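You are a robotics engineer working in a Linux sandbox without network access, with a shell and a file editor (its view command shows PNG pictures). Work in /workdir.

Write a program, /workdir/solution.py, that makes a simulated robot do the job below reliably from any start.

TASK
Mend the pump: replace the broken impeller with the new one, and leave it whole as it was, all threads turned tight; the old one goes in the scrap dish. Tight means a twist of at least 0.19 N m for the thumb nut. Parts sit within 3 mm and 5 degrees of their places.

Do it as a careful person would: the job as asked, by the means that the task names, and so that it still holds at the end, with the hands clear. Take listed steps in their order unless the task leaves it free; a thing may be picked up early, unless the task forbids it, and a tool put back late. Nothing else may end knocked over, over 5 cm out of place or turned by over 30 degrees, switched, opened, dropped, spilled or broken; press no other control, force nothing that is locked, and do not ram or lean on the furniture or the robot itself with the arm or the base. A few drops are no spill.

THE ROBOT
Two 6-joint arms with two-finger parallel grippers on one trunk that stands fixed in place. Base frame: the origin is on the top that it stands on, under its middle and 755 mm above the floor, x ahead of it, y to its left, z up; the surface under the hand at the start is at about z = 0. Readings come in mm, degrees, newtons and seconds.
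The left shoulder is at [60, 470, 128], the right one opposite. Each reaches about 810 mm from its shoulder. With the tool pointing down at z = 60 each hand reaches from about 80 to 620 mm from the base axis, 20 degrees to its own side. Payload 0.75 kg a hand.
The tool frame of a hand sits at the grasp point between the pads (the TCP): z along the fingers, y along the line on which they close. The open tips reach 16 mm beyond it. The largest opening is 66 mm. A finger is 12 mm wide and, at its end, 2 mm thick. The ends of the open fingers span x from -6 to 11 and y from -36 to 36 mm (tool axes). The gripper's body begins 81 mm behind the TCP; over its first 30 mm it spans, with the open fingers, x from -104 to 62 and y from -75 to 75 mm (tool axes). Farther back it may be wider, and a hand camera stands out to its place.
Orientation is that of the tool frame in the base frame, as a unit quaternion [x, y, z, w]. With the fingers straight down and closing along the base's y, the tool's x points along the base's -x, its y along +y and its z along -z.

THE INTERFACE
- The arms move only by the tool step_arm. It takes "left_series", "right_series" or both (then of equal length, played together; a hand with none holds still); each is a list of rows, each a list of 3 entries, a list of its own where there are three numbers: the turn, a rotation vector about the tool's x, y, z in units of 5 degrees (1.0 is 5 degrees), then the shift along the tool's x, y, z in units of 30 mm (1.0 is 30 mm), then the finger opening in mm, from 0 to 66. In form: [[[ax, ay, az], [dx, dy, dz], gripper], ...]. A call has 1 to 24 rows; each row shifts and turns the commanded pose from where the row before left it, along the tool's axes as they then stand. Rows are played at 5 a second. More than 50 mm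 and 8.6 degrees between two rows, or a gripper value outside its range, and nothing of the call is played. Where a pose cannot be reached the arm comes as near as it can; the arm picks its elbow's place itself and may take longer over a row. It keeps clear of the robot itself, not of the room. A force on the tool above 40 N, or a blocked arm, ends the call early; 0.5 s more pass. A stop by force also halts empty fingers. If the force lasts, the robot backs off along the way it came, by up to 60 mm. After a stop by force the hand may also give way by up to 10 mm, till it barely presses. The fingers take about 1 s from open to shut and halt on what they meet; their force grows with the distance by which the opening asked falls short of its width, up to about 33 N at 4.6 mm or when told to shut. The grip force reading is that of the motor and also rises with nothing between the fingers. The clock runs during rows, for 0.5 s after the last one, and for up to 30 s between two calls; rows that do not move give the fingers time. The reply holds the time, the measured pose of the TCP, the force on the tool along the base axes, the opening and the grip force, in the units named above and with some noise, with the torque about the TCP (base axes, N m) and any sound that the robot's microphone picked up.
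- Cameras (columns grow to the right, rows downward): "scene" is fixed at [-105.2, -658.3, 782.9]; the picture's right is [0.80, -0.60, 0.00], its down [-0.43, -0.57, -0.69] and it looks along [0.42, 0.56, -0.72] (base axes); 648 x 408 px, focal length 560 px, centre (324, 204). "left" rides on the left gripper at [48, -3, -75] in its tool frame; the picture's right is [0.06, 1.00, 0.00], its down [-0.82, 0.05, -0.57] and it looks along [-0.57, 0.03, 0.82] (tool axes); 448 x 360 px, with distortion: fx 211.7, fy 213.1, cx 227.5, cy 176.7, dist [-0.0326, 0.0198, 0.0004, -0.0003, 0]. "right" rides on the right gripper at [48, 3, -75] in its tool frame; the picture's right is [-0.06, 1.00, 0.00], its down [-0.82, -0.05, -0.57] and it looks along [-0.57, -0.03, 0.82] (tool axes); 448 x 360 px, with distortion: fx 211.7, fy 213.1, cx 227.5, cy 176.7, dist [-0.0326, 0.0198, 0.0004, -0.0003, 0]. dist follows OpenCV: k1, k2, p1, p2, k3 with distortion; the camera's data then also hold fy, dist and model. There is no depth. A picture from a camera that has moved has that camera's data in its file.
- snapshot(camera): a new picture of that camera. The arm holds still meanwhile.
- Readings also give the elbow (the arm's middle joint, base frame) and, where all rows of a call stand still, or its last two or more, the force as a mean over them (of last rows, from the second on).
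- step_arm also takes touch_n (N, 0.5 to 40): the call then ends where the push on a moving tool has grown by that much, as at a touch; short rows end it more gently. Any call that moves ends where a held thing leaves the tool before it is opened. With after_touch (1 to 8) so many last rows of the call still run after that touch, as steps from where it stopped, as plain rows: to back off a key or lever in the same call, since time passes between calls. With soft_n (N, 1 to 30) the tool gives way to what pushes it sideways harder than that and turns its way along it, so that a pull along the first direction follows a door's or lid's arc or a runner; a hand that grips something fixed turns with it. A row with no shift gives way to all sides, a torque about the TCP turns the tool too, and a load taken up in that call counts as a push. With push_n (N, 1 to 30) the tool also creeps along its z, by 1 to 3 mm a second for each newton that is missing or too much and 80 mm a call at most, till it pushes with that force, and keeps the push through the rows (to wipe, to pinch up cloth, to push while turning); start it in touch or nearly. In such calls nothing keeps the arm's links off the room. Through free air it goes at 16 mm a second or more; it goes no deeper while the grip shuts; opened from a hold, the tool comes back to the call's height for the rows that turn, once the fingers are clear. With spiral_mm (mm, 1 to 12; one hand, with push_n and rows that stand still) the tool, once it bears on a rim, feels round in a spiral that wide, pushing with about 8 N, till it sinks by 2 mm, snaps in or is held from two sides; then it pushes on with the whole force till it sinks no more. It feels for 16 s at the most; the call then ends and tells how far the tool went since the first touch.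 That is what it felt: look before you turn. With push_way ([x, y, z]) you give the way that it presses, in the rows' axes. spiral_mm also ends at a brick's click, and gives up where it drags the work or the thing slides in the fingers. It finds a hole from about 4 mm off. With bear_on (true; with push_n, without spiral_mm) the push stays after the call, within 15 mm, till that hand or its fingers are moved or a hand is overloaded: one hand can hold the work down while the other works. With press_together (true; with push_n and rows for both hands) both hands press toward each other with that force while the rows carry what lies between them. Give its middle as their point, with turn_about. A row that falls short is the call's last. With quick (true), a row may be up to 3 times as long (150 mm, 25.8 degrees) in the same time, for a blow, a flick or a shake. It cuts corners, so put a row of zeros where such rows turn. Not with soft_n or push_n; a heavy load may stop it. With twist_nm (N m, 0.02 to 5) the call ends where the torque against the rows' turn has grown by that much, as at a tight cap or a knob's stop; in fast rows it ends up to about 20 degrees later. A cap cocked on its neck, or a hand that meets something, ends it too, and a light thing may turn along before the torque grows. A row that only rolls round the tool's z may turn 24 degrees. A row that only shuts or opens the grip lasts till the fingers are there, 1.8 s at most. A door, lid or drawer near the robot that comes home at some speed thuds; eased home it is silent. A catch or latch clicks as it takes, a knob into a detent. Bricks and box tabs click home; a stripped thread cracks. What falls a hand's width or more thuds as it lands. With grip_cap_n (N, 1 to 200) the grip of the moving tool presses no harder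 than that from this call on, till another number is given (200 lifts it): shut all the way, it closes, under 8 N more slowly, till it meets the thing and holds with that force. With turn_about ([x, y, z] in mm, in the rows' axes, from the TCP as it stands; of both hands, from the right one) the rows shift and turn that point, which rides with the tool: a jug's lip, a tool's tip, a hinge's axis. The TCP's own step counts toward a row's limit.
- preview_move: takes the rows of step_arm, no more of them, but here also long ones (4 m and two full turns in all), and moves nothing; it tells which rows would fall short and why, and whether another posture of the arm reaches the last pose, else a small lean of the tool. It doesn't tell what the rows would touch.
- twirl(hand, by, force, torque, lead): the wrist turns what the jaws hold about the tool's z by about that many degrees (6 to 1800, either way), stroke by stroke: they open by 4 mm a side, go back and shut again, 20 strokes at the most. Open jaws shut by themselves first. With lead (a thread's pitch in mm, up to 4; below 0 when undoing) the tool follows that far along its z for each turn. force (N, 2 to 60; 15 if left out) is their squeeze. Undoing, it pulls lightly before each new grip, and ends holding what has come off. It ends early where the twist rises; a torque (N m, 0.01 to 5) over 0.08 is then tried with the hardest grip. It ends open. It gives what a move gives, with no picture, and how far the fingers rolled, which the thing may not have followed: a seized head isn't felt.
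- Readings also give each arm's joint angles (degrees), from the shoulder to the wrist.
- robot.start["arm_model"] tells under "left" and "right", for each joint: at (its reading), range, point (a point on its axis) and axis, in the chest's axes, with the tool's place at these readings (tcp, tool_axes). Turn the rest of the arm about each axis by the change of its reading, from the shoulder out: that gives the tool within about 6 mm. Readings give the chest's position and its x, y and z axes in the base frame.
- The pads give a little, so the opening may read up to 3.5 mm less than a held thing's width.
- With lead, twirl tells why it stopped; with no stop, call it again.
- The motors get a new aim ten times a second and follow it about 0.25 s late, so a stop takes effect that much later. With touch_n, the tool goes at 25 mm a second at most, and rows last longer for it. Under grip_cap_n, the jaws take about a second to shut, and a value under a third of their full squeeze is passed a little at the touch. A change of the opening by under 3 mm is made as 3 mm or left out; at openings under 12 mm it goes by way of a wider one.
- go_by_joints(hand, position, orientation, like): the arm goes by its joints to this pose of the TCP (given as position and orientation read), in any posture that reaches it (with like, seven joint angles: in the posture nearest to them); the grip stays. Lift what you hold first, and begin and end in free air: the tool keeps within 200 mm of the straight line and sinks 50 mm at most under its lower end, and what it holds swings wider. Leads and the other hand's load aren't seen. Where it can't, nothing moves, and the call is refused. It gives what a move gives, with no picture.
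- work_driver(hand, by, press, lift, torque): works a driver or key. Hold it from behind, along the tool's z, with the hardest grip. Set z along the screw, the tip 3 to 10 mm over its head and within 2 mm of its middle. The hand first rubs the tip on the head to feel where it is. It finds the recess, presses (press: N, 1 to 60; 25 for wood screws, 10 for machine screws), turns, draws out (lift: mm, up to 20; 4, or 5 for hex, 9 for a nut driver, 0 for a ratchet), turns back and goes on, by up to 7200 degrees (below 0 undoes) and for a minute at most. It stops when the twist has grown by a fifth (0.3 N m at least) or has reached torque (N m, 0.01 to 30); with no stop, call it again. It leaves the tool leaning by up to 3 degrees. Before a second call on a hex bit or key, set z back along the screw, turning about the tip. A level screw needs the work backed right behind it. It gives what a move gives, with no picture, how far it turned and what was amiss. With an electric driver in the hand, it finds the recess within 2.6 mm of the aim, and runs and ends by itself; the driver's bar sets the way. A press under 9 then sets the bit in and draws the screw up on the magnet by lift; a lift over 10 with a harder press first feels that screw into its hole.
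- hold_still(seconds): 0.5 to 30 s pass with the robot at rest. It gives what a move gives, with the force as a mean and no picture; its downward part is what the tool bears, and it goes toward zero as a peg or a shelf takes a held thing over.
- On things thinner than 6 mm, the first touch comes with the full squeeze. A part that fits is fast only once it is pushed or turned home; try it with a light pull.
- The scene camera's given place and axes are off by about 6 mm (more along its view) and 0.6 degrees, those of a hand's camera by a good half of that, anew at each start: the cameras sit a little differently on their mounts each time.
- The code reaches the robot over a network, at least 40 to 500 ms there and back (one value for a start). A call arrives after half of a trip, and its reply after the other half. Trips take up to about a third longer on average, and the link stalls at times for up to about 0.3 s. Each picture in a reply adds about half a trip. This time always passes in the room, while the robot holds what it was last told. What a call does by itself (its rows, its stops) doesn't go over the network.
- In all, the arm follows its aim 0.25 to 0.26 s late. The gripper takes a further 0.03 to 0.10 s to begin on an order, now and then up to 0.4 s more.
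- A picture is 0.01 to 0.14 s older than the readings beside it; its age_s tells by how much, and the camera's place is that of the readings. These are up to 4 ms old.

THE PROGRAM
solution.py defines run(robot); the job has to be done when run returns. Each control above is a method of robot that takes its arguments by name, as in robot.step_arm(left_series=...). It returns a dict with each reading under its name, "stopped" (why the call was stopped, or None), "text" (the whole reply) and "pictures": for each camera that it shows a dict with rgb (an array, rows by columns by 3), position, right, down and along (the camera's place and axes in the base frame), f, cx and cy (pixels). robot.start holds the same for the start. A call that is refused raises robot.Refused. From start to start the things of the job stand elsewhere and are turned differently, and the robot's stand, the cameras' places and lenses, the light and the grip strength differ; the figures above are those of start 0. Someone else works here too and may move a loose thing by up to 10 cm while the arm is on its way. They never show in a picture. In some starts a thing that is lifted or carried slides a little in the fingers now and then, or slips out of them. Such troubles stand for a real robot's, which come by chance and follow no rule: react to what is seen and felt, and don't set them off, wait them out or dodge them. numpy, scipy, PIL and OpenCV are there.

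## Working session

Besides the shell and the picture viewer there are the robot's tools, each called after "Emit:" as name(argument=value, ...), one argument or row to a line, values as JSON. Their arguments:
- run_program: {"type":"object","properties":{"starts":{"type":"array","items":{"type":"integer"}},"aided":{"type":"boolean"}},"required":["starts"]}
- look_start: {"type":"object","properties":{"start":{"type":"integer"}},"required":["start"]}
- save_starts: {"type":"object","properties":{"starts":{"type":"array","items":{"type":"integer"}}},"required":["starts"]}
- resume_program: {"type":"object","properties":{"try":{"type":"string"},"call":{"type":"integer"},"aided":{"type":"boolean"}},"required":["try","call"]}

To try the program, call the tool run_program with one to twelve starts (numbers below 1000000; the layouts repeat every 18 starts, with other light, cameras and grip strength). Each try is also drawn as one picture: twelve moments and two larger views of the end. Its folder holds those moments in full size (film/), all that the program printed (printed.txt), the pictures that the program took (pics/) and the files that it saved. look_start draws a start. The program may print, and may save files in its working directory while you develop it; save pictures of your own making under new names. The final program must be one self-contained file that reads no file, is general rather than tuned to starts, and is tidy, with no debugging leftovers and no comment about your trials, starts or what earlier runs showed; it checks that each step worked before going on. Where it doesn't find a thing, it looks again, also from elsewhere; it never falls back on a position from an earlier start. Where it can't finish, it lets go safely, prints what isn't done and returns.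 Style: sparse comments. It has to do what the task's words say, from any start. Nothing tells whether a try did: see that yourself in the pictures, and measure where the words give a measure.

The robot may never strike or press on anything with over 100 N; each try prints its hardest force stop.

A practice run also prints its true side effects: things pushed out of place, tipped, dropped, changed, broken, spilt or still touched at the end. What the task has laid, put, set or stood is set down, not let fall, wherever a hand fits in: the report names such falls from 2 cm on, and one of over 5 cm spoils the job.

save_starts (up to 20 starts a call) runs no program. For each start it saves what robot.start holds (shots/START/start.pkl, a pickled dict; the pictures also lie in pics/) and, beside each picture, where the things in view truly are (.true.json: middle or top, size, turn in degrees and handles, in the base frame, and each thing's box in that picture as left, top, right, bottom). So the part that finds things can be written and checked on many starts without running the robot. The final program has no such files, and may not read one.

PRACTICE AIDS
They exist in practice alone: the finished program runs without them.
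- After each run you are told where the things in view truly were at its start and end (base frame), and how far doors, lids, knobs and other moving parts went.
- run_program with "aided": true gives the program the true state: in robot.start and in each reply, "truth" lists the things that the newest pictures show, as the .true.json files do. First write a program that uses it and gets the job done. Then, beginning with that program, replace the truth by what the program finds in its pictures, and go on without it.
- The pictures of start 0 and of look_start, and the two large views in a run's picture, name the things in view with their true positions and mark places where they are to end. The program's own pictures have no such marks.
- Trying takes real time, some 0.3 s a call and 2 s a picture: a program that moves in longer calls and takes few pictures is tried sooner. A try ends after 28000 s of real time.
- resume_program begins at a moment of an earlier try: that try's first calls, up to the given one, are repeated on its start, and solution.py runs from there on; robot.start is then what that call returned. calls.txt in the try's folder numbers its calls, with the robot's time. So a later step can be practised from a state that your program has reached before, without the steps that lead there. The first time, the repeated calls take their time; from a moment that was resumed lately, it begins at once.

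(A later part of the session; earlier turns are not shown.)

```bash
            hand.reset()
        if hand.move(T, over=over):
            raise Trouble(f"the {hand.side} arm was stopped on its way")

    def around(self, hand, radius, swing, z, turn=0.0):
        """A pose at this reach and bearing from the shoulder, the bearing counted toward the other arm."""
        swing *= 1 if hand is self.right else -1
        return hand_pose(hand.shoulder * [1, 1, 0] + polar(radius, swing) + UP * z, swing + turn)

    def rest(self, hand):
        hand.opening = 66
        self.travel(hand, self.around(hand, RESTING[0], 0, RESTING[1]))

    def toward(self, hand, point, heading):
        """The pose over a point, drawn in toward the shoulder as far as the arm's reach needs."""
        heading = hand.swing(point) + np.clip(wrap(heading - hand.swing(point)), -STROKE + 2, STROKE - 2)
        for back in range(0, 300, 10):
            T = hand_pose(point - polar(back, hand.swing(point)), heading)
            if hand.joints_for(T) is not None:
                return T
        raise Trouble("a place is out of reach")

    # Finding things

    def survey(self, hand, places):
        views = []
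        for place in places:
            self.travel(hand, self.around(hand, *place))
            views.append(hand.look())
        self.surveys[hand] += views
        return views

    def wake(self, hand, places):
        """Takes the first pictures, from which the camera's seat on the hand is measured."""
        views = []
        for k, place in enumerate(places):
            hand.opening = (66, 30)[k % 2 and k < len(places) - 2]
            views += self.survey(hand, [place])
        quality = hand.fit_mount(views)
        note(hand, "mount", quality, gap(hand.mount, hand.stated_mount))  #D
        if quality < 0.5:
            raise Trouble("the fingers can't be made out")
        return [hand.locate(view) for view in views]

    def match_pump(self, hand, view, guess, radius, turn, spread):
        """Fits the pump near a guess; a radius of 0 leaves out the search."""
        poses = [pose for score, pose in search(view, pump_marks(self.fitted), guess, radius, turn) if score > 0.4] if radius else [guess]
        return best((Fit([view], pump_solids(self.fitted), pose, spread, hand.load_solids(), reaches=(10, 7, 5, 3, 2, 2))
                     for pose in poses), 70)

    def match_part(self, view, part, guess, radius, spread=UPRIGHT):
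        backdrop = TRAY if part is NEW else TABLE
        fits = []
        for score, pose in search(view, part.marks, guess, radius, 180.0 if part is HOUSING else 0.0, 4):
            if score > 0.4 and not any(other is not part and distance(pose, at) < 15 for other, at in self.lying.items()):
                if part.period == 90:
                    disc = Fit([view], part.solids[:3], pose, spread, backdrop=backdrop)
                    pose = align_vanes(view, disc.pose)
                fits.append(Fit([view], part.solids, pose, spread, backdrop=backdrop, reaches=(5, 3, 2, 2)))
        return best(fits, 1.5 * part.radius if part is HOUSING else 12)

    def calibrate(self, hand, pose, level, match, centre, stations):
        """Sights a thing from many sides, and starts anew if it is moved meanwhile."""
        hand.opening, hand.sightings = 66, []
        for offset, turn in stations * 3:
            swing = hand.swing(pose[:3, 3])
            self.travel(hand, self.toward(hand, pose[:3, 3] * [1, 1, 0] + rz(swing) @ offset, swing + turn))
            view = hand.look()
            fit = match(view, pose, 40) or match(view, pose, 160)
            if fit is None:
                note(hand, "not sighted")  #D
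                continue
            note(hand, "sighted", round(fit.count), round(fit.score, 2), gap(fit.pose @ frame(centre), pose @ frame(centre)))  #D
            if distance(fit.pose, pose) > (30 if len(hand.sightings) < 3 else 12):
                hand.sightings = []
            hand.sight(view, fit, centre)
            pose = hand.calibrate(fit.pose, level)
            if len(hand.sightings) >= len(stations):
                note(hand, "calibrated", hand.errors, gap(hand.mount, hand.finger_mount), np.abs(hand.residual).max(), pose[:3, 3])  #D
                self.surveys[hand] = [hand.locate(view) for view in self.surveys[hand]]
                return pose
        raise Trouble("nothing could be sighted to measure the arm by")

    def seek(self, hand, views, match, name):
        """Looks for a thing in the views at hand, then from other places."""
        for places in ([], [(400, 25, 200), (400, 50, 200), (400, 70, 200)], [(250, 60, 200, 40), (480, 55, 200, 120), (330, 40, 200, -70)]):
            views = self.survey(hand, places) or views
            fit = best(filter(None, (match(view, frame(view.on_level([224, 110], 0))) for view in views)), 0)
            if fit:
                return fit.pose
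        raise Trouble(f"the {name} can't be found")

    def prepare_right(self):
        hand = self.right
        if self.left.position[1] < 250:
            self.rest(self.left)
        views = self.wake(hand, [(200, -15, SURVEY_Z), (330, -15, SURVEY_Z), (200, 35, SURVEY_Z), (330, 25, SURVEY_Z), (340, 55, SURVEY_Z)])
        pose = self.seek(hand, views[-2:], lambda view, guess: self.match_pump(hand, view, guess, 300, 180, LOOSE), "pump")
        self.pump = self.calibrate(
            hand, pose, 0.0, lambda view, guess, radius: self.match_pump(hand, view, guess, radius, 10 if radius < 100 else 180, LOOSE),
            (0, 0, 80), [((-20, 0, 220), 0), ((0, 0, 180), -70), ((-30, 0, 170), -150), ((0, -60, 170), -60), ((20, 0, 170), 0),
                         ((-40, 0, 165), 0), ((0, 60, 170), 60), ((0, 0, 180), 80), ((-50, 0, 170), 150), ((10, 0, 165), 165)])
        self.dish = self.find_dish(self.surveys[hand])

    def prepare_left(self):
        hand = self.left
        self.rest(self.right)
        views = self.wake(hand, [(300, 0, SURVEY_Z), (300, 25, SURVEY_Z), (420, 72, SURVEY_Z), (370, 52, SURVEY_Z)])
        match = lambda view, guess, radius: self.match_part(view, NEW, guess, radius, LOOSE)
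        pose = self.seek(hand, views[-2:], lambda view, guess: match(view, shifted(guess, UP * TRAY_Z), 300), NEW.name)

        def match_turned(view, guess, radius):
            fit = match(view, guess, radius)
            if fit:
                turn = bearing(guess[:2, 0]) - bearing(fit.pose[:2, 0])
                fit = Fit([view], NEW.solids, fit.pose @ frame(R=rz(turn - wrap(turn, 90))), LOOSE, backdrop=TRAY, reaches=(3, 2))
            return fit

        self.lying[NEW] = self.calibrate(
            hand, pose, TRAY_Z, match_turned, (0, 0, 10),
            [((0, 0, 150), 0), ((0, 0, 90), -90), ((0, 0, 70), -160), ((0, -50, 90), -30), ((20, 0, 65), 0),
             ((0, 60, 90), 20), ((0, 0, 70), 90), ((0, 0, 130), 160)])
        self.rest(hand)

    def find_dish(self, views):
        """The middle of the largest red patch."""
        cells = grid(self.right.shoulder + [250, 100, 0], 400, 4.0)
        plans = np.array([view.plan(RED, cells, 20) for view in views])
        red = ndimage.binary_opening(np.nansum(plans, 0) > 0.5 * np.isfinite(plans).sum(0), iterations=2)
        labels, count = ndimage.label(red)
        sizes = ndimage.sum(red, labels, np.arange(count + 1))
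        return frame(cells[labels == sizes.argmax()].mean(0)) if sizes.max() > 150 else None

    def clearance(self, hand, colour, cells, step):
        """How far each cell is from any that wasn't seen to have this colour."""
        plans = np.nan_to_num([view.plan(colour, cells) for view in self.surveys[hand]])
        return ndimage.distance_transform_edt(ndimage.binary_closing(plans.max(0) > 0.5)) * step

    def free_place(self, part):
        """A bare place on the table, clear of the pump, the dish and the other parts."""
        hand = self.right
        cells = grid(hand.shoulder + [280, 50, 0], 300, 5.0)
        away = lambda pose: np.linalg.norm(cells[..., :2] - pose[:2, 3], axis=-1)
        reach = away(frame(hand.shoulder))
        room = [self.clearance(hand, TABLE, cells, 5.0) - max(50, part.radius + 15), away(self.pump) - 175, reach - 215, 400 - reach]
        room += [away(pose) - max(62, part.radius + other.radius + 25 + 35 * (HOUSING in (part, other)))
                 for other, pose in self.lying.items() if other is not part]
        room = np.min(room, 0)
        if room.max() < -15:
            raise Trouble(f"there is no room for the {part.name}")
        merit = 20 * np.minimum(room, 5) - away(self.pump) * (-0.2 if part is HOUSING else 1)
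        return cells[np.unravel_index(merit.argmax(), merit.shape)]

    def view_pump(self, heading, aside=0.0):
        """Looks at the pump from above, and at the load with it."""
        hand = self.right
        z = PUMP_VIEW_Z + (30 if hand.load is HOUSING else 0)
        for attempt in range(6):
            point = self.pump[:3, 3] * [1, 1, 0] + rz(heading) @ (-15, aside, z + 15 * (attempt // 2))
            self.travel(hand, self.toward(hand, point, heading + 40 * (attempt // 2)))
            view = hand.look()
            level = frame(self.pump[:3, 3] * [1, 1, 0], rz(bearing(self.pump[:2, 0])))
            fit = self.match_pump(hand, view, level, 0, 0, UPRIGHT)
            if fit is None or fit.score < 0.65:
                fit = best(filter(None, [fit, self.match_pump(hand, view, level, 150, 40, UPRIGHT)]), 0)
            if fit:
                note(hand, "pump", round(fit.count), round(fit.score, 2), gap(fit.pose @ frame(UP * 90), self.pump @ frame(UP * 90)))  #D
                moved, self.pump = distance(fit.pose, self.pump), fit.pose
                if moved < 25:
                    if hand.load:
                        hand.check_load(view, placed(pump_solids(self.fitted), self.pump))
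                    return view
        raise Trouble("the pump can't be found")

    def seat(self, part):
        return frame(apply(self.pump, part.seat[:3, 3]), rz(bearing(self.pump[:2, 0])))

    def height_over_seat(self, view, part):
        """How high a part on its pin is above its seat, or None if it isn't there."""
        others = placed(pump_solids([other for other in self.fitted if other is not part]), self.pump)
        solids = [solid for solid in part.solids if solid.round or part is HOUSING]
        fit = best((Fit([view], solids, shifted(self.seat(part), UP * z), (0.05, 0.05, 5, 0.1, 0.1, 0.1), others, reaches=(4, 3, 2, 2))
                    for z in (0, 6)), 8)
        note(self.right, "over seat", part.name, fit and (round(fit.count), round(fit.score, 2), gap(fit.pose, self.seat(part))))  #D
        return fit and fit.pose[2, 3] - self.seat(part)[2, 3]

    # Picking and placing

    def grip_heading(self, hand, part, pose):
        swing = hand.swing(pose[:3, 3])
        if part is HOUSING:
            return bearing(pose[:2, 0]) + 180 * (abs(wrap(bearing(self.pump[:2, 0]) - hand.swing(self.pump[:3, 3]))) > 150)
        if part.period:
            return swing + wrap(bearing(pose[:2, 0]) + 45 * (part is OLD) - swing, 90)
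        return swing

    def grasp(self, hand, part, pose, heading):
        """Comes down over a part and shuts on it."""
        T = hand.grip_pose(part, pose, heading)
        above = shifted(T, UP * (part.height + 24 - part.grip[1]))
        hand.opening = part.opening
        self.travel(hand, shifted(above, UP * 8))
        hand.move(above, pace=5)
        hand.settle(above, 1.5, 4.0)
        hand.move(T, pace=5)
        if hand.position[2] < T[2, 3] + 4:
            hand.settle(T, 0.7 if part in NUTS else 1.0)
            if hand.take(part, pose):
                return
        hand.move(shifted(above, UP * 20), pace=8)
        raise Trouble(f"the {part.name} couldn't be gripped")

    def locate(self, hand, part):
        """Finds a loose part, near where it was last known to be or farther off."""
        pose, hand.opening = self.lying[part], 66
        heading = self.grip_heading(hand, part, pose)
        for attempt in range(8):
            close = attempt == 0 or fit is not None
            point = pose[:3, 3] + UP * (part.height + (55 if close else 150))
            self.travel(hand, self.toward(hand, point + polar(10 if close else -20, heading), heading))
            view = hand.look()
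            spread = (4, 4, 3 if part is NEW else 1, 0.2, 0.2, 4)
            fit = self.match_part(view, part, pose, 25, spread) or self.match_part(view, part, pose, 200, spread)
            if fit:
                note(hand, "found", part.name, round(fit.count), round(fit.score, 2), gap(fit.pose, pose))  #D
                moved, pose = distance(fit.pose, pose), fit.pose
                self.lying[part], heading = pose, self.grip_heading(hand, part, pose)
                if close and moved < 20:
                    return pose
            elif not close:
                heading += 120
        raise Trouble(f"the {part.name} can't be found")

    def fetch(self, hand, part):
        if hand.load is not part:
            pose = self.locate(hand, part)
            self.grasp(hand, part, pose, self.grip_heading(hand, part, pose))
            del self.lying[part]
            hand.rise(15, pace=5)

    def pose_for(self, hand, position, heading):
        """The tool's pose that has the load upright at this position."""
        turn = bearing((DOWN @ hand.held[:3, :3])[:2, 0])
        return frame(position, rz(heading + turn)) @ inv(hand.held)

    def set_down(self, hand, position, heading):
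        part = hand.load
        self.travel(hand, self.pose_for(hand, position + UP * 45, heading))
        hand.check_load(hand.look(), [])
        height = hand.sink(self.pose_for(hand, position, heading))
        if height > 8:
            hand.rise(45)
            raise Trouble(f"something is in the way of the {part.name}")
        hand.relax()
        self.lying[part] = frame(apply(hand.pose, hand.held[:3, 3]), rz(bearing((hand.pose @ hand.held)[:2, 0])))
        hand.release(part.opening)
        hand.rise(45)

    def park(self, part):
        self.fetch(self.right, part)
        place = self.free_place(part)
        note(self.right, "park", part.name, place)  #D
        self.set_down(self.right, place, self.right.swing(place) - 20)

    def lift_off(self, part, by, pace):
        """Draws the gripped part straight up, and sees that the pump has stayed down."""
        self.right.move(shifted(self.right.pose, UP * by), pace)
        self.fitted.remove(part)

    # Taking apart

    def regrip(self, nut, start, height, squeeze):
        """Lets the nut go, turns the wrist back and grips it again."""
        hand = self.right
        hand.release(34)
        hand.roll(start)
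        pose = shifted(self.seat(nut), UP * height)
        hand.settle(hand.grip_pose(nut, pose, hand.heading), 1.0, 2.0, 3)
        if squeeze:
            return hand.take(nut, pose)
        hand.grip(nut.width - 3)
        return True

    def remove_nut(self, nut):
        hand = self.right
        if nut in self.fitted:
            hand.opening = 66
            heading = hand.swing(self.seat(nut)[:3, 3]) - STROKE + 3
            self.view_pump(heading)
            self.grasp(hand, nut, self.seat(nut), heading)
            hand.roll(-STROKE)
            for stroke in range(1, 7):
                self.regrip(nut, STROKE, 0.95 * stroke, stroke == 6)
                hand.roll(-STROKE)
            hand.held = shifted(hand.held, -UP * 0.3)
            self.lift_off(nut, 15, 3)
        self.park(nut)

    def remove_housing(self):
        hand = self.right
        if HOUSING in self.fitted:
            hand.opening = 66
            self.view_pump(self.grip_heading(hand, HOUSING, self.pump))
            self.grasp(hand, HOUSING, self.seat(HOUSING), self.grip_heading(hand, HOUSING, self.pump))
            self.lift_off(HOUSING, 60, 4)
        self.park(HOUSING)

    def leaning(self, pump, side, back):
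        """The left tool's pose with its tips on the flange, or that far back from there."""
        R = rot(polar(LEAN, side + 90)) @ rz(side) @ DOWN
        return frame(apply(pump, UP * FLANGE_Z) + polar(39, side) + UP * 5 - R[:, 2] * (16 + back), R)

    def holding_side(self, pump):
        hand = self.left
        for turn in (-25, 25, -32, 32, -40, 40, -15, 15, -50, 50):
            side = hand.swing(pump[:3, 3]) + 180 + turn
            clear = min(abs(wrap(bearing(pump[:2, 0]) + angle - side)) for angle in STUD_ANGLES) > 30
            if clear and all(hand.joints_for(self.leaning(pump, side, back)) is not None for back in (-10, 150)):
                return side
        raise Trouble("the pump is out of the left hand's reach")

    def hold_pump(self):
        """Presses the flange down with the left fingertips; returns the side they come from."""
        hand, pump = self.left, self.pump
        hand.opening = 66
        for back, radius in ((170, 120), (110, 40)):
            side = self.holding_side(pump)
            self.travel(hand, shifted(self.leaning(pump, side, back), UP * 30))
            fit = self.match_pump(hand, hand.look(), pump, radius, 10, (10, 10, 10, 2, 2, 5))
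            if fit is None:
                raise Trouble("the left hand doesn't see the pump")
            note(hand, "pump", round(fit.count), round(fit.score, 2), gap(fit.pose, pump), side)  #D
            pump = fit.pose
        hand.grip(0)
        hand.move(shifted(self.leaning(pump, side, 70), UP * 15), pace=15)
        T = self.leaning(pump, side, 0)
        hand.move(shifted(T, UP * 12), pace=8)
        hand.settle(shifted(T, UP * 12), 2.0, 4.0)
        if abs(hand.sink(T)) > 10:
            raise Trouble("the left hand missed the flange")
        hand.move(shifted(hand.pose, -UP * 12), pace=3)
        note(hand, "pressed", gap(hand.pose, T))  #D
        return side

    def free_pump(self):
        hand = self.left
        hand.relax()
        hand.rise(15, pace=5)
        hand.move(shifted(hand.pose, UP * 40 - 110 * hand.pose[:3, 2]), pace=15)
        self.rest(hand)

    def remove_cap(self):
        hand = self.right
        if CAP in self.fitted:
            heading = self.hold_pump() + 180
            hand.opening = 66
            self.view_pump(heading)
            self.grasp(hand, CAP, self.seat(CAP), heading)
            self.lift_off(CAP, 35, 2)
            note(hand, "pulled", things(hand))  #D
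            hand.rise(30)
            self.free_pump()
        self.park(CAP)

    def view_dish(self):
        hand = self.right
        for attempt in range(6):
            if self.dish is None:
                self.dish = self.find_dish(self.survey(hand, [(230, 10, SURVEY_Z), (230, 55, SURVEY_Z), (350, 20, SURVEY_Z)]))
                continue
            heading = hand.swing(self.dish[:3, 3])
            self.travel(hand, self.toward(hand, self.dish[:3, 3] + UP * 215 + polar(-15, heading), heading))
            before, self.dish = self.dish, self.find_dish([hand.look()])
            note(hand, "dish", self.dish is not None and gap(self.dish, before)[:2])  #D
            if self.dish is not None and distance(self.dish, before) < 20:
                return self.dish[:3, 3]
        raise Trouble("the scrap dish can't be found")

    def scrap_impeller(self):
        hand = self.right
        hand.opening = 66
        place = self.view_dish()
        if OLD in self.fitted:
            view = self.view_pump(hand.swing(self.pump[:3, 3]))
            pose = align_vanes(view, self.seat(OLD))
            note(hand, "vanes", gap(pose, self.seat(OLD))[5])  #D
            self.grasp(hand, OLD, pose, self.grip_heading(hand, OLD, pose))
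            self.lift_off(OLD, 35, 4)
        self.fetch(hand, OLD)
        self.set_down(hand, place + UP * 4, hand.swing(place))

    # Putting together

    def relay_impeller(self):
        """The left hand moves the new impeller to the tray's corner that the right one reaches."""
        hand = self.left
        cells = grid((300, 100), 250, 5.0)
        room = np.minimum(self.clearance(hand, TRAY, cells, 5.0) - 45, cells[..., 0] - 180)
        room = np.minimum(room, np.linalg.norm(cells - self.pump[:3, 3], axis=-1) - 150)
        merit = 20 * np.minimum(room, 0) - np.linalg.norm(cells[..., :2] - self.right.shoulder[:2], axis=-1)
        place = cells[np.unravel_index(merit.argmax(), merit.shape)] + UP * TRAY_Z
        note(hand, "relay", place, merit.max())  #D
        self.fetch(hand, NEW)
        self.set_down(hand, place, self.right.swing(place) + 180)
        self.rest(hand)

    def engage(self, part, mouth, heading, depth):
        """Feels the load onto its pin, which it meets with its foot at the mouth's height."""
        hand = self.right
        for offset in OFFSETS:
            T = self.pose_for(hand, self.seat(part)[:3, 3] + UP * (mouth - part.seat[2, 3]) + offset, heading)
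            if hand.position[2] > T[2, 3] + 15:
                self.travel(hand, shifted(T, UP * 15))
            above = hand.actual(hand.nodded(hand.joints_for(T), -3.5))
            hand.move(above, pace=3)
            hand.settle(above, 0.45)
            hand.dip(T[2, 3] - depth - 3.5)
            note(hand, "dipped", offset, gap(hand.pose, T))  #D
            if hand.position[2] < T[2, 3] - depth:
                return
            hand.move(shifted(T, UP * 6), pace=3)
        raise Trouble(f"the {part.name} doesn't go on")

    def slide_home(self, part):
        hand = self.right
        height = hand.sink(self.pose_for(hand, self.seat(part)[:3, 3], hand.heading))
        hand.relax()
        return height

    def let_go_on_pump(self, part, opening):
        hand = self.right
        hand.release(opening)
        self.fitted.append(part)
        hand.rise(40)
        hand.opening = 66
        height = self.height_over_seat(self.view_pump(hand.heading), part)
        note(hand, "truth", things(hand))  #D
        return height

    def fit_impeller(self):
        hand = self.right
        self.fetch(hand, NEW)
        swing = hand.swing(self.pump[:3, 3])
        heading = swing + wrap(bearing(self.pump[:2, 0]) - swing, 180)
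        self.view_pump(heading)
        self.engage(NEW, SHAFT_TOP, heading, 3.0)
        self.slide_home(NEW)
        self.let_go_on_pump(NEW, 48)

    def fit_cap(self):
        hand = self.right
        self.fetch(hand, CAP)
        swing = hand.swing(self.pump[:3, 3])
        heading = swing + wrap(bearing(self.pump[:2, 0]) - swing, 180)
        self.view_pump(heading)
        self.engage(CAP, SHAFT_TOP, heading, -1.0)
        T = self.pose_for(hand, self.seat(CAP)[:3, 3], heading)
        for force in (10, 20, 28):
            hand.play([hand.q + hand.lead] * 6, push_n=force)
            note(hand, "pushed", force, gap(hand.pose, T), words(hand))  #D
        hand.relax()
        self.let_go_on_pump(CAP, CAP.opening)

    def fit_housing(self):
        hand = self.right
        self.fetch(hand, HOUSING)
        self.view_pump(self.grip_heading(hand, HOUSING, self.pump), aside=75)
        heading = bearing(self.pump[:2, 0]) - bearing((DOWN @ hand.held[:3, :3])[:2, 0])
        self.engage(HOUSING, STUD_TOP - 2, heading, 3.5)
        self.slide_home(HOUSING)
        self.let_go_on_pump(HOUSING, HOUSING.opening)

    def fit_nut(self, nut):
        hand = self.right
        self.fetch(hand, nut)
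        heading = hand.swing(self.seat(nut)[:3, 3]) + STROKE - 3
        self.view_pump(heading)
        self.engage(nut, STUD_TOP, heading, -1.0)
        for stroke in range(10):
            if stroke:
                self.regrip(nut, -STROKE, max(6 - 0.95 * stroke, 0), stroke > 4)
            stopped = hand.roll(STROKE, twist_nm=0.1)
            note(hand, "stroke", stroke, hand.q[5], words(hand), things(hand, ["nut"]) if stroke in (0, 1) else "")  #D
            if stopped:
                break
        if hand.q[5] > 110:
            self.regrip(nut, 0, 0, True)
        for _ in range(15):
            hand.roll(hand.q[5] + hand.lead[5] + 2.5)
            note(hand, "twist", hand.q[5], hand.lead[5], words(hand))  #D
            if hand.torque[2] > TIGHT:
                break
        hand.relax()
        self.let_go_on_pump(nut, 34)
EOF
sed -i 's/^from functools import cached_property/from functools import cached_property, partial\nfrom itertools import combinations/' src/a_math.py
cat > rec.py <<'EOF'
import pickle, traceback, time, builtins
np.set_printoptions(precision=2, suppress=True, linewidth=300, legacy='1.25')
class Rec:
    def __init__(s, robot):
        s._r=robot; s.start=robot.start; s.Refused=robot.Refused; s.log=[('start',{},dict(robot.start))]; s.base=0
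    def __getattr__(s,name):
        f=getattr(s._r,name)
        def g(**kw):
            r=f(**kw); s.log.append((name,kw,dict(r))); return r
        return g
    def dump(s):
        pickle.dump(s.log,open('rec.pkl','wb'))
    def n(s): return s.base+len(s.log)-1
def log(*a):
    open('log.txt','a').write(' '.join(str(x) for x in a)+'\n')
def note(h,*a):
    log(h.robot.n(),round(h.reply['time']),h.side[0],*[round(x,2) if isinstance(x,float) else x for x in a],'| F',h.force.round().astype(int),'Tz',h.torque[2],'w',h.width)
def words(h):
    return ' | '.join(l for l in h.reply['text'].split('\n') if l and not l.startswith(('left_','right_','chest','time')))[:300]
def things(h,names=('nut','motor','housing','cap','impeller')):
    if 'truth' not in h.robot.start: return ''
    r=h.robot.snapshot(camera=h.side)
    return [(t['name'].split()[-1],t['centre'],t['yaw'],t['tilt']) for t in r['truth'] if 'centre' in t and any(n in t['name'] for n in names)]
class Keeper(pickle.Pickler):
    def persistent_id(s,o):
        if isinstance(o,Rec): return 'robot'
        if isinstance(o,Part): return [k for k,p in enumerate([OLD,NEW,CAP,HOUSING,*NUTS]) if p is o][0]
        if isinstance(o,type) and o.__name__ in ('Job','Hand','View'): return o.__name__
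class Loader(pickle.Unpickler):
    def persistent_load(s,k):
        return s.robot if k=='robot' else [OLD,NEW,CAP,HOUSING,*NUTS][k] if isinstance(k,int) else globals()[k]
def keep(job,k):
    robot=job.right.robot
    for vs in job.surveys.values():
        for v in vs: v.__dict__.pop('likeness',None)
    Keeper(open(f'{k}.ck','wb')).dump((robot.n(),job)); log('=== CHECKPOINT',k,'call',robot.n(),'time',max(job.right.reply['time'],job.left.reply['time']),job.steps()[k][0] if k<len(job.steps()) else 'end')
def back(robot,path):
    l=Loader(open('/workdir/runs/'+path+'.ck','rb')); l.robot=robot; n,job=l.load(); robot.base=n
    return job
EOF
cat > main1.py <<'EOF'
def run(robot):
    robot=Rec(robot)
    try:
        job=back(robot,FROM) if FROM else Job(robot); first=int(FROM.split('/')[1]) if FROM else 0
        for k,(name,step) in enumerate(job.steps()):
            if first<=k<UPTO: keep(job,k); step()
        keep(job,min(UPTO,k+1))
    except Exception:
        log(traceback.format_exc()); print('failed')
    finally:
        robot.dump()
EOF
cat > mk.sh <<'EOF'
#!/bin/bash
# mk.sh [upto] [run/checkpoint]
cd /workdir/dev; (cat src/[a-y]_*.py rec.py; echo "UPTO=${1:-99}; FROM='$2'"; cat ${MAIN:-main1.py}) > ../solution.py; python3 -m py_compile ../solution.py
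EOF
cat >> lib.py <<'EOF'
exec(compile(open('/workdir/dev/rec.py').read().replace('def rec','def rec_'),'rec.py','exec'))
def note(*a): pass
def job(path): return back(Fake(None),path)
EOF
./mk.sh
cat > t22.py <<'EOF'
from lib import *
import json
r=Fake(rec('014_start0')[0][2]); J=Job(r); h=J.left
for s in range(18):
    t=[t for t in json.load(open(f'/workdir/shots/{s}/pics/000_scene.true.json')) if 'motor' in t['name']] if 0 else None
for x,y,yaw in ((226,-94,-41),(226,-141,0),(406,-141,50),(406,-141,10),(406,-94,-20),(300,-120,-10),(330,-120,25),(450,-180,0)):
    P=frame([x,y,0],rz(yaw))
    try: side=J.holding_side(P); print(x,y,yaw,round(wrap(side-h.swing(P[:3,3])-180)),h.joints_for(J.leaning(P,side,0)),h.joints_for(shifted(J.leaning(P,side,170),UP*30)))
    except Trouble as e: print(x,y,yaw,e)
print(h.joints_for(J.around(h,300,25,200,40)),J.right.joints_for(J.around(J.right,300,25,200,40)))
EOF
python3 t22.py
```

```text
226 -94 -41 25 [ 85.71  23.09 104.03 -72.81  28.95 -83.61] [ 100.03   -5.11  113.23  -52.39   49.16 -100.87]
226 -141 0 -25 [63.89 29.95 91.98 64.26 29.95 94.1 ] [ 51.59   2.3  104.47  50.71  47.6  104.76]
406 -141 50 -25 [ 51.    42.1   69.65  50.14  34.44 111.51] [ 40.96  14.02  88.66  46.69  47.62 112.11]
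406 -141 10 -25 [ 51.    42.1   69.65  50.14  34.44 111.51] [ 40.96  14.02  88.66  46.69  47.62 112.11]
406 -94 -20 25 [  68.75   34.63   83.5   -58.51   31.28 -101.25] [  80.01    7.05   98.34  -49.26   47.25 -107.68]
300 -120 -10 25 [ 78.7   30.55  90.9  -63.52  30.08 -95.1 ] [  90.84    2.93  103.69  -50.54   47.52 -105.2 ]
330 -120 25 -25 [54.86 32.48 87.41 61.11 30.6  97.96] [ 43.15   4.91 101.15  49.95  47.35 106.29]
450 -180 0 25 [  67.62   56.27   42.46  -38.25   43.22 -127.08] [  76.32   24.47   72.73  -42.33   49.97 -119.4 ]
[ 25.01 -10.84 107.37   0.03  83.51  39.94] [ 25.   -10.85 107.38  -0.03  83.51 -40.02]
```

Emit:
run_program(
  starts=[7,0,2,1],
  aided=true,
)

```text
start 7: the program ran to its end; ended at 524 s after 295 calls; force stops 0; side effects: none; picture: runs/015_start7/film.png
truly, at the start (base frame, mm): drain pump motor middle [360.0, -110.0, 52.0], turned -94.0 degrees; new impeller middle [291.0, 144.0, 16.0], turned -151.0 degrees; pump housing middle [358.0, -110.0, 90.0], turned -94.0 degrees; thumb nut middle [412.0, -114.0, 104.0], turned -94.0 degrees; thumb nut middle [342.0, -61.0, 104.0], turned -94.0 degrees; thumb nut middle [335.0, -155.0, 104.0], turned -94.0 degrees; pump scrap top [249.0, -330.0, 4.0], turned -99.0 degrees; scrap dish middle [249.0, -330.0, 15.0], turned -99.0 degrees; large fountain tier middle [60.0, -140.0, 16.0], turned -81.0 degrees; drain pump leaflet middle [595.0, -100.0, 133.0], turned -90.0 degrees
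truly, at the end (base frame, mm): drain pump motor middle [360.0, -113.0, 52.0], turned -95.0 degrees; new impeller middle [291.0, 144.0, 16.0], turned -151.0 degrees; pump housing middle [248.0, -629.0, 34.0], turned -148.0 degrees; shaft cap middle [357.0, -380.0, 7.0], turned -64.0 degrees; thumb nut middle [364.0, -291.0, 8.0], turned -102.0 degrees; thumb nut middle [198.0, -188.0, 8.0], turned -71.0 degrees; thumb nut middle [411.0, -341.0, 8.0], turned -112.0 degrees; broken impeller middle [359.0, -113.0, 66.0], turned -95.0 degrees; pump scrap top [249.0, -330.0, 4.0], turned -99.0 degrees; drain pump leaflet middle [595.0, -100.0, 133.0], turned -90.0 degrees; scrap dish middle [249.0, -330.0, 15.0], turned -99.0 degrees; pump spares tray middle [325.0, 150.0, 8.0], turned -90.0 degrees; large fountain tier middle [60.0, -140.0, 16.0], turned -81.0 degrees; juice jug middle [635.0, 260.0, 65.0], turned 0.0 degrees; sparkling water jug middle [635.0, -460.0, 65.0], turned 0.0 degrees
failed

start 0: the program ran to its end; ended at 15 s after 13 calls; force stops 0; side effects: none; picture: runs/015_start0/film.png
truly, at the start (base frame, mm): drain pump motor middle [229.0, -112.0, 52.0], turned -79.0 degrees; new impeller middle [304.0, 140.0, 16.0], turned 155.0 degrees; pump housing middle [227.0, -112.0, 90.0], turned -79.0 degrees; thumb nut middle [280.0, -102.0, 104.0], turned -79.0 degrees; thumb nut middle [199.0, -69.0, 104.0], turned -79.0 degrees; thumb nut middle [216.0, -162.0, 104.0], turned -79.0 degrees; pump scrap top [252.0, -356.0, 4.0], turned -69.0 degrees; scrap dish middle [252.0, -356.0, 15.0], turned -69.0 degrees; sparkling water jug middle [635.0, -460.0, 65.0], turned 0.0 degrees; pump spares tray middle [325.0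, 150.0, 8.0], turned -90.0 degrees
truly, at the end (base frame, mm): drain pump motor middle [229.0, -112.0, 52.0], turned -79.0 degrees; new impeller middle [304.0, 140.0, 16.0], turned 155.0 degrees; pump housing middle [227.0, -112.0, 90.0], turned -79.0 degrees; shaft cap middle [229.0, -112.0, 83.0], turned -79.0 degrees; thumb nut middle [280.0, -102.0, 104.0], turned -79.0 degrees; thumb nut middle [199.0, -69.0, 104.0], turned -79.0 degrees; thumb nut middle [216.0, -162.0, 104.0], turned -79.0 degrees; broken impeller middle [229.0, -112.0, 66.0], turned -79.0 degrees; pump scrap top [252.0, -356.0, 4.0], turned -69.0 degrees; large fountain tier middle [60.0, -140.0, 16.0], turned -81.0 degrees; scrap dish middle [252.0, -356.0, 15.0], turned -69.0 degrees; pump spares tray middle [325.0, 150.0, 8.0], turned -90.0 degrees; drain pump leaflet middle [595.0, -100.0, 133.0], turned -90.0 degrees
failed

start 2: the program ran to its end; ended at 17 s after 13 calls; force stops 0; side effects: none; picture: runs/015_start2/film.png
truly, at the start (base frame, mm): drain pump motor middle [299.0, -129.0, 52.0], turned -106.0 degrees; new impeller middle [275.0, 110.0, 16.0], turned -90.0 degrees; pump housing middle [297.0, -128.0, 90.0], turned -106.0 degrees; thumb nut middle [349.0, -142.0, 104.0], turned -105.0 degrees; thumb nut middle [290.0, -77.0, 104.0], turned -105.0 degrees; thumb nut middle [265.0, -168.0, 104.0], turned -105.0 degrees; pump scrap top [242.0, -352.0, 4.0], turned -87.0 degrees; scrap dish middle [242.0, -352.0, 15.0], turned -87.0 degrees; sparkling water jug middle [635.0, -460.0, 65.0], turned 0.0 degrees
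truly, at the end (base frame, mm): drain pump motor middle [299.0, -129.0, 52.0], turned -106.0 degrees; new impeller middle [275.0, 110.0, 16.0], turned -90.0 degrees; pump housing middle [297.0, -128.0, 90.0], turned -106.0 degrees; shaft cap middle [299.0, -129.0, 83.0], turned -106.0 degrees; thumb nut middle [349.0, -142.0, 104.0], turned -105.0 degrees; thumb nut middle [290.0, -77.0, 104.0], turned -105.0 degrees; thumb nut middle [265.0, -168.0, 104.0], turned -105.0 degrees; broken impeller middle [299.0, -129.0, 66.0], turned -106.0 degrees; pump scrap top [242.0, -352.0, 4.0], turned -87.0 degrees; scrap dish middle [242.0, -352.0, 15.0], turned -87.0 degrees; large fountain tier middle [60.0, -140.0, 16.0], turned -81.0 degrees; drain pump leaflet middle [595.0, -100.0, 133.0], turned -90.0 degrees; pump spares tray middle [325.0, 150.0, 8.0], turned -90.0 degrees
failed

start 1: the program ran to its end; ended at 710 s after 385 calls; force stops 0; side effects: none; picture: runs/015_start1/film.png
truly, at the start (base frame, mm): drain pump motor middle [355.0, -94.0, 52.0], turned -84.0 degrees; new impeller middle [292.0, 149.0, 16.0], turned -147.0 degrees; pump housing middle [353.0, -94.0, 90.0], turned -84.0 degrees; thumb nut middle [407.0, -89.0, 104.0], turned -84.0 degrees; thumb nut middle [329.0, -49.0, 104.0], turned -84.0 degrees; thumb nut middle [338.0, -143.0, 104.0], turned -84.0 degrees; pump scrap top [243.0, -304.0, 4.0], turned -100.0 degrees; pump spares tray middle [325.0, 150.0, 8.0], turned -90.0 degrees; scrap dish middle [243.0, -304.0, 15.0], turned -100.0 degrees; drain pump leaflet middle [595.0, -100.0, 133.0], turned -90.0 degrees; large fountain tier middle [60.0, -140.0, 16.0], turned -81.0 degrees; juice jug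 middle [635.0, 260.0, 65.0], turned 0.0 degrees
truly, at the end (base frame, mm): drain pump motor middle [357.0, -95.0, 52.0], turned -84.0 degrees; new impeller middle [357.0, -95.0, 66.0], turned 98.0 degrees; shaft cap middle [431.0, -326.0, 7.0], turned 14.0 degrees; thumb nut middle [392.0, -270.0, 8.0], turned -99.0 degrees; thumb nut middle [194.0, -180.0, 8.0], turned -63.0 degrees; thumb nut middle [352.0, -325.0, 8.0], turned -103.0 degrees; broken impeller middle [246.0, -301.0, 14.0], turned -90.0 degrees; pump scrap top [243.0, -304.0, 4.0], turned -100.0 degrees; scrap dish middle [243.0, -304.0, 15.0], turned -100.0 degrees; sparkling water jug middle [635.0, -460.0, 65.0], turned 0.0 degrees; drain pump leaflet middle [667.0, -66.0, 133.0], turned -73.0 degrees; juice jug middle [635.0, 260.0, 65.0], turned 0.0 degrees; pump spares tray middle [325.0, 150.0, 8.0], turned -90.0 degrees; large fountain tier middle [60.0, -140.0, 16.0], turned -81.0 degrees
failed
```

```bash
cd /workdir/runs; for s in 0 2; do tail -2 015_start$s/log.txt; grep mount 015_start$s/log.txt; done; tail -8 015_start7/log.txt | cut -c1-200; cut -c1-170 015_start1/log.txt | grep -v -E 'settled [0-2] |sink -4'
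```

```text
ValueError: operands could not be broadcast together with shapes (41,41) (41,0) (41,41) 

11 12 r mount 1.0 [ 0.06 -1.93 -1.23 -0.05  0.16  0.25] | F [ -6 -10  -6] Tz -0.05 w 66.0
ValueError: operands could not be broadcast together with shapes (41,41) (41,39) (41,41) 

11 13 r mount 0.98 [-0.86 -1.   -5.14  0.13 -0.11  0.11] | F [-4 -9 -5] Tz -0.01 w 65.9
                                   ~~~~^^
  File "solution.py", line 1213, in scrap_impeller
    self.grasp(hand, OLD, pose, self.grip_heading(hand, OLD, pose))
    ~~~~~~~~~~^^^^^^^^^^^^^^^^^^^^^^^^^^^^^^^^^^^^^^^^^^^^^^^^^^^^^
  File "solution.py", line 1037, in grasp
    raise Trouble(f"the {part.name} couldn't be gripped")
<run_path>.Trouble: the broken impeller couldn't be gripped

=== CHECKPOINT 0 call 0 time 0.0 find the pump
13 21 r mount 0.99 [ 3.97  0.44  0.13  0.19 -0.1   0.21] | F [-4 -8 -5] Tz -0.03 w 66.1
15 25 r sighted 400 0.9 [ 0.85 -2.86 -9.76 -0.48 -0.21 -0.94] | F [-13 -16  -9] Tz 0.0 w 66.1
17 29 r sighted 472 0.94 [-4.26  0.36 -0.68  0.91 -5.44  0.2 ] | F [2 2 7] Tz 0.05 w 66.1
19 33 r sighted 345 0.89 [ 2.28  5.06  5.7   1.29  0.2  -0.24] | F [11 14  2] Tz 0.0 w 66.1
21 37 r sighted 277 0.96 [ 2.33 -2.16  0.85  0.04 -0.54 -0.  ] | F [-14 -14  -6] Tz -0.01 w 66.1
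23 40 r sighted 394 0.95 [-3.76  1.01 -0.9  -0.11  0.05  0.12] | F [-12 -18  -7] Tz 0.0 w 66.1
25 42 r sighted 458 0.92 [ 0.45  0.58 -0.72 -0.22  0.18  0.02] | F [11 16  2] Tz -0.02 w 66.1
27 46 r sighted 264 0.84 [ 0.11 -0.19 -0.27 -0.17  0.05  0.15] | F [ -8 -16  -6] Tz 0.0 w 66.1
29 48 r sighted 442 0.96 [-0.06 -0.01 -0.2   0.17 -0.16 -0.13] | F [ 1  2 -8] Tz 0.0 w 66.1
31 52 r sighted 299 0.92 [-0.25  0.27 -0.15  0.01  0.07 -0.06] | F [10 16  3] Tz -0.05 w 66.1
33 54 r sighted 447 0.93 [ 0.11 -0.12 -0.01 -0.18 -0.13  0.09] | F [-11 -16  -6] Tz -0.01 w 66.1
33 54 r calibrated [-0.    0.4  -0.11  3.61  3.83  0.49 -0.    0.    1.46  0.14  0.49] [-0.67 -0.73 -0.46 -0.2   0.08  0.06] 2.31 [338.7  -83.95   0.  ] | F [-11 -16  -6]
=== CHECKPOINT 1 call 33 time 54.4 find the new impeller
43 77 l mount 0.99 [ 1.05 -0.84  1.47 -0.07 -0.2  -0.06] | F [  9 -12   3] Tz 0.03 w 66.1
45 80 l sighted 68 1.0 [ 0.08  3.69  3.62 -0.2  -0.2   1.5 ] | F [ 3 -1  6] Tz 0.01 w 66.1
47 84 l sighted 80 0.97 [ 0.84 -0.35 -0.7  -0.3   1.1   0.05] | F [ 0 -2  6] Tz -0.01 w 66.1
49 87 l sighted 90 0.97 [-0.65 -0.21 -0.1   1.06  0.02 -0.39] | F [ 2 -3  5] Tz 0.05 w 66.1
51 92 l sighted 73 0.94 [ 1.65 -2.98  0.41  0.37 -1.38  0.9 ] | F [ 0  1 -8] Tz -0.02 w 66.1
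53 95 l sighted 120 0.93 [ 0.28 -0.02 -0.06 -0.54 -0.38 -0.38] | F [-8 11  0] Tz -0.06 w 66.1
55 97 l sighted 69 0.92 [-0.65 -0.17 -0.23 -0.44  0.15 -0.27] | F [ 11 -11  -3] Tz 0.0 w 66.1
57 101 l sighted 91 0.93 [-0.26  0.22 -0.36  1.28 -1.22 -0.02] | F [ 2 -1  6] Tz -0.06 w 66.1
59 104 l sighted 64 0.95 [-0.38 -0.95  1.13  0.01  0.5   0.37] | F [ 1  0 -9] Tz -0.01 w 66.1
59 104 l calibrated [-0.   -0.15 -0.58 -1.75  0.75  2.43 -0.    0.   -0.68 -0.15 -0.17] [-0.46 -0.19 -0.24  0.12  0.09  0.  ] 3.47 [295.49 153.97   6.  ] | F [ 1  0 -9] T
=== CHECKPOINT 2 call 60 time 110.5 take a thumb nut off
62 116 r pump 436 0.92 [ 0.06 -0.05  0.35 -0.25 -0.12  0.14] | F [-11 -17  -6] Tz 0.05 w 66.1
67 123 r settled 3 [ 0.6   0.26  3.38  0.47 -0.18  0.02] | F [ 3  4 -6] Tz -0.03 w 36.0
71 128 r settled 3 [-0.03 -0.65 -0.02 -0.13  0.14 -0.2 ] | F [-3 -4 -5] Tz -0.02 w 36.0
72 129 r take thumb nut [-0.67  0.24 22.02] | F [-3 -4 -1] Tz 0.06 w 23.1
106 200 r take thumb nut [ 0.3   0.11 22.93] | F [ 0 -2  4] Tz 0.0 w 22.4
108 206 r park thumb nut [ 380.  -259.9    0. ] | F [-2 -2 -8] Tz 0.01 w 22.4
111 214 r in hand (43, 0.94, array([-0.66, -0.44, -0.01, -0.01, -0.07,  0.  ])) (45, 0.98, array([-0.67, -0.4 , -0.31, -0.18, -1.51,  0.  ])) | F [1 2 5] Tz -0.01 w 22.0
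113 218 r sink 0.0 [-1.31 -0.85  0.83 -0.42  0.21 -0.26] | F [ 3  0 11] Tz -0.04 w 22.0
114 220 r sink 4.0 [-0.94 -0.26 -0.52 -0.04  0.01 -0.15] | F [-1 -1 23] Tz 0.05 w 22.0
=== CHECKPOINT 3 call 117 time 223.6 take a thumb nut off
119 228 r pump 437 0.91 [ 1.85 -0.89  0.12 -0.06 -0.01  0.56] | F [-10 -16  -5] Tz 0.05 w 66.1
128 240 r settled 5 [ 0.03  0.18 -0.45  0.31  0.23  0.19] | F [-3 -2  0] Tz 0.07 w 36.0
129 241 r take thumb nut [ 0.26 -0.15 22.45] | F [-7 -8 -1] Tz 0.04 w 22.0
160 309 r take thumb nut [ 0.13  0.04 20.5 ] | F [-3 -5 -3] Tz 0.0 w 22.4
162 314 r park thumb nut [ 180.  -174.9    0. ] | F [ 2  4 -6] Tz 0.02 w 22.4
165 322 r in hand (40, 0.84, array([-0.43, -0.51, -0.01, -0.01, -0.04, -0.  ])) (42, 0.88, array([-0.78, -0.43,  0.16, -0.51, -1.34, -0.  ])) | F [0 1 6] Tz 0.02 w 22.4
167 326 r sink 0.0 [-1.25 -1.12  0.88 -0.07 -0.2  -0.04] | F [ 1  7 11] Tz -0.03 w 22.0
168 328 r sink 4.0 [-0.53  0.33  0.34  0.3  -0.16  0.01] | F [ -5 -14  20] Tz -0.05 w 22.0
=== CHECKPOINT 4 call 171 time 331.7 take a thumb nut off
174 338 r pump 419 0.9 [-0.76 -0.47 -0.27  0.14  0.03  0.18] | F [-12 -16  -5] Tz 0.05 w 66.1
180 347 r take thumb nut [ 0.34  0.06 21.03] | F [ 8 11  1] Tz -0.02 w 23.4
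207 410 r take thumb nut [-0.36  0.52 23.76] | F [-3 -5  0] Tz 0.02 w 22.4
209 416 r park thumb nut [ 340.  -314.9    0. ] | F [ 0  0 -8] Tz 0.02 w 22.0
212 423 r in hand (45, 0.99, array([-0.4 , -0.4 , -0.01, -0.01, -0.03, -0.  ])) (46, 0.99, array([ 0.09, -0.36, -0.64, -0.23,  0.12, -0.  ])) | F [0 0 6] Tz 0.03 w 22.0
214 428 r sink 0.0 [-0.36 -1.08  1.13 -0.22  0.18 -0.19] | F [-10  -7   7] Tz 0.04 w 22.0
215 429 r sink 4.0 [-0.29 -0.66  0.05  0.03 -0.15  0.01] | F [ 2  0 23] Tz -0.01 w 22.0
=== CHECKPOINT 5 call 218 time 433.4 take the housing off
220 436 r pump 446 0.92 [ 0.04  0.12  0.02  0.08  0.08 -0.14] | F [ -9 -15  -5] Tz 0.01 w 66.1
226 445 r settled 3 [-0.36 -0.2   0.31  0.15  0.12  0.15] | F [ 8 12 -2] Tz 0.01 w 50.0
227 446 r take housing [ 3.    0.03 65.68] | F [12 19 -1] Tz -0.07 w 29.0
228 450 r park housing [ 210.  -634.9    0. ] | F [ 0  0 -8] Tz 0.03 w 29.0
231 457 r in hand (274, 0.88, array([-0.  , -0.35, -0.12, -0.01, -0.01,  0.24])) (275, 0.87, array([-0.01, -0.36, -0.25, -0.  , -0.07,  0.25])) | F [-6  9 -2] Tz -0.11 w 
233 462 r sink 0.0 [-0.98  0.02  2.55  0.34  0.03 -0.02] | F [-1 -2 18] Tz -0.04 w 29.0
234 464 r sink 4.0 [-0.39 -0.64  2.05 -0.06 -0.11 -0.04] | F [-3  1 30] Tz -0.12 w 29.0
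=== CHECKPOINT 6 call 237 time 467.8 take the shaft cap off
239 472 l pump 184 0.8 [22.43 -4.24 -1.82  2.45  0.09 -0.56] 91.75 | F [-9  9 -2] Tz -0.3 w 66.1
241 474 l pump 218 0.71 [ 0.07 -0.18 -0.34 -1.25 -0.33  0.07] 86.38 | F [-12   9  -1] Tz 0.19 w 66.1
247 484 l settled 3 [ 0.19 -0.5   2.52 -0.52 -0.08  0.08] | F [ 0  0 -8] Tz 0.28 w 0.0
249 487 l sink 0.0 [ 1.01  0.92 -1.39  0.12 -0.14  0.07] | F [-4  5 -4] Tz -0.12 w 0.0
250 488 l sink 4.0 [ 1.71 -0.57 -3.46 -0.44  0.06  0.4 ] | F [-1  2  8] Tz 0.03 w 0.0
251 490 l sink 8.0 [ 1.51 -0.87 -3.56 -0.52 -0.14  0.14] | F [ 6 -4 12] Tz -0.25 w 0.0
252 491 l pressed [ 3.13 -3.33 -3.8  -1.85 -0.26  0.44] | F [-2  2 16] Tz -0.23 w 0.0
255 498 r pump 314 0.71 [-0.13 -0.3  -0.38  0.06 -0.13  0.24] | F [-10 -15  -6] Tz 0.07 w 66.1
263 509 r settled 4 [ 0.19  0.75 -0.71  0.25  0.03 -0.19] | F [ 8 11 -4] Tz 0.01 w 30.1
264 510 r take shaft cap [ 3.35  0.14 19.69] | F [ 7 11  0] Tz -0.05 w 14.7
266 514 r pulled [('motor', [357.0, -95.0, 52.0], -84.0, 0), ('impeller', [292.0, 149.0, 16.0], -147.0, 0), ('housing', [215.0, -639.0, 34.0], -159.0, 0), ('cap', [357.0,
271 516 r park shaft cap [ 420.  -314.9    0. ] | F [ 0  1 -7] Tz 0.06 w 14.7
273 531 r in hand (15, 0.52, array([-0.78, -0.41,  0.01, -0.  , -0.03,  0.  ])) (28, 1.0, array([-2.62, -0.5 ,  3.98,  0.05, -3.28, -0.  ])) | F [-3 -1  4] Tz 0.02 w 14.7
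275 535 r sink 0.0 [-0.15 -0.84  0.2  -0.03  0.35 -0.07] | F [5 1 0] Tz -0.02 w 14.7
276 536 r sink 4.0 [-0.83 -1.23 -3.73 -0.06  0.34 -0.11] | F [ 1  0 16] Tz -0.06 w 14.7
277 538 r sink 8.0 [-0.3  -0.8  -4.61  0.05 -0.   -0.13] | F [ 3  2 23] Tz -0.09 w 14.7
=== CHECKPOINT 7 call 280 time 541.9 put the broken impeller in the scrap dish
282 545 r dish [0.75 0.77] | F [ 3  1 -9] Tz 0.03 w 65.5
284 548 r pump 358 0.81 [ 0.41  0.35 -0.09 -0.02  0.23 -0.13] | F [-10 -15  -5] Tz 0.0 w 65.5
284 548 r vanes -4.5 | F [-10 -15  -5] Tz 0.0 w 65.5
291 558 r settled 4 [-0.26  0.49 -0.9   0.05 -0.12 -0.17] | F [ 6  8 -6] Tz -0.03 w 35.7
292 559 r take broken impeller [ 2.25  0.51 24.4 ] | F [ 9 13  0] Tz 0.01 w 15.0
295 566 r in hand (59, 0.96, array([ 0.54, -0.84,  0.04, -0.08,  0.04,  0.02])) (61, 1.0, array([ 0.38, -0.81,  0.37, -1.  , -0.17,  1.46])) | F [ 7 10  0] Tz -0.09 w 15.
297 570 r sink 0.0 [ 0.28  0.27  1.56 -0.12  0.31 -0.4 ] | F [-1  0 20] Tz -0.19 w 15.0
298 572 r sink 4.0 [ 0.86  0.93  1.44  0.04 -0.13 -0.16] | F [-4 -3 31] Tz -0.32 w 15.0
=== CHECKPOINT 8 call 301 time 575.7 bring the new impeller within reach
301 526 l relay [200.  55.   6.] -543.25 | F [-10  -1  -8] Tz 0.04 w 66.1
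303 580 l found new impeller 91 0.95 [ 0.04  0.06 -0.42 -0.01 -0.05 -0.52] | F [-7 12  1] Tz 0.05 w 66.1
310 590 l take new impeller [ 1.85  0.   21.82] | F [ 1 -2 -2] Tz 0.01 w 40.2
313 594 l in hand (61, 0.6, array([ 0.45, -0.11,  0.01, -0.07, -0.03,  0.24])) (67, 0.65, array([-0.02, -0.1 ,  0.83, -0.73, -0.76, -0.03])) | F [-4 15 -1] Tz 0.07 w 40.2
315 598 l sink 0.0 [ 0.98  0.74 -1.47  0.34 -0.07 -0.08] | F [ 1 -4 -5] Tz 0.08 w 40.2
316 600 l sink 4.0 [ 1.45 -0.27 -2.18 -0.1  -0.24 -0.03] | F [ 3 -4 18] Tz -0.16 w 40.2
317 602 l sink 8.0 [ 1.53 -0.27 -2.29 -0.25 -0.21 -0.03] | F [ 4 -4 24] Tz -0.04 w 40.2
=== CHECKPOINT 9 call 321 time 611.3 fit the new impeller
323 615 r found new impeller 82 0.9 [-23.74   2.41   3.28   0.05   0.05   1.29] | F [ -6 -23  -3] Tz -0.02 w 65.8
325 617 r found new impeller 91 0.93 [-0.38  0.36 -0.54 -0.01 -0.09 -0.07] | F [ 7 25 -2] Tz 0.06 w 65.8
332 627 r take new impeller [ 1.88  0.56 22.31] | F [-2 -4  0] Tz 0.0 w 40.2
335 632 r pump 230 0.94 [ 0.08  0.   -0.02 -0.05 -0.07 -0.06] | F [12 18  3] Tz -0.02 w 40.2
335 632 r in hand (86, 0.92, array([-0.35, -0.43, -0.  , -0.16, -0.03,  0.09])) (84, 0.92, array([-0.55, -0.43,  0.31, -0.59, -0.54, -0.11])) | F [12 18  3] Tz -0.02 w 40
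338 638 r dipped [0. 0. 0.] [ 0.22 -0.26  1.68 -0.38  0.28 -0.09] | F [-7 -8 14] Tz -0.05 w 40.2
341 643 r dipped [0. 0. 0.] [ 0.38  0.18  2.08 -0.5   0.62  0.18] | F [-8 -9 14] Tz 0.0 w 40.2
348 651 r settled 5 [-0.1  -0.32 -0.52  0.58 -0.43  0.07] | F [ 8 12  1] Tz 0.06 w 40.2
349 654 r dipped [1. 0. 0.] [ 0.54  0.6   2.15 -0.86  0.84 -0.14] | F [-11 -14  14] Tz -0.02 w 40.2
359 665 r settled 7 [-0.05  0.16 -2.69  0.83 -0.99 -0.34] | F [ -8 -11  -4] Tz 0.02 w 40.2
360 668 r dipped [-1.  0.  0.] [ 1.22  0.2  -7.39 -1.84  1.8   0.19] | F [-10 -12   4] Tz -0.02 w 40.2
362 672 r sink 0.0 [-0.22 -0.07  1.61 -0.3   0.35  0.2 ] | F [-3 -3 14] Tz -0.02 w 40.2
363 673 r sink 4.0 [-0.02 -0.06  1.31 -0.3   0.35  0.2 ] | F [ 0  2 18] Tz -0.03 w 40.2
368 679 r pump 363 0.85 [-0.03  0.1   0.52  0.   -0.05 -0.04] | F [12 16  0] Tz 0.03 w 66.1
368 679 r over seat new impeller (48, 0.74, array([-0.01,  0.01,  1.49,  0.  , -0.  , -0.  ])) | F [12 16  0] Tz 0.03 w 66.1
369 679 r truth [('motor', [357.0, -95.0, 52.0], -84.0, 0), ('impeller', [357.0, -95.0, 66.0], 98.0, 0), ('housing', [215.0, -639.0, 34.0], -159.0, 0), ('cap', [431.0, -3
=== CHECKPOINT 10 call 369 time 679.3 fit the shaft cap
375 690 r found shaft cap 20 0.83 [-1.79  1.03 -0.13  0.01  0.01  0.  ] | F [-10  -3  -1] Tz -0.03 w 66.1
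377 695 r found shaft cap 13 0.62 [199.67 186.33   1.1   -0.01  -0.01   0.  ] | F [1 0 6] Tz 0.04 w 66.1
383 705 r found shaft cap 23 1.0 [-199.63 -186.75    0.3     0.01   -0.      0.  ] | F [22 12  4] Tz -0.1 w 66.1
Traceback (most recent call last):
  File "solution.py", line 1366, in run
    if first<=k<UPTO: keep(job,k); step()
                                   ~~~~^^
  File "solution.py", line 1278, in fit_cap
    self.fetch(hand, CAP)
    ~~~~~~~~~~^^^^^^^^^^^
  File "solution.py", line 1062, in fetch
    pose = self.locate(hand, part)
  File "solution.py", line 1058, in locate
    raise Trouble(f"the {part.name} can't be found")
<run_path>.Trouble: the shaft cap can't be found
```

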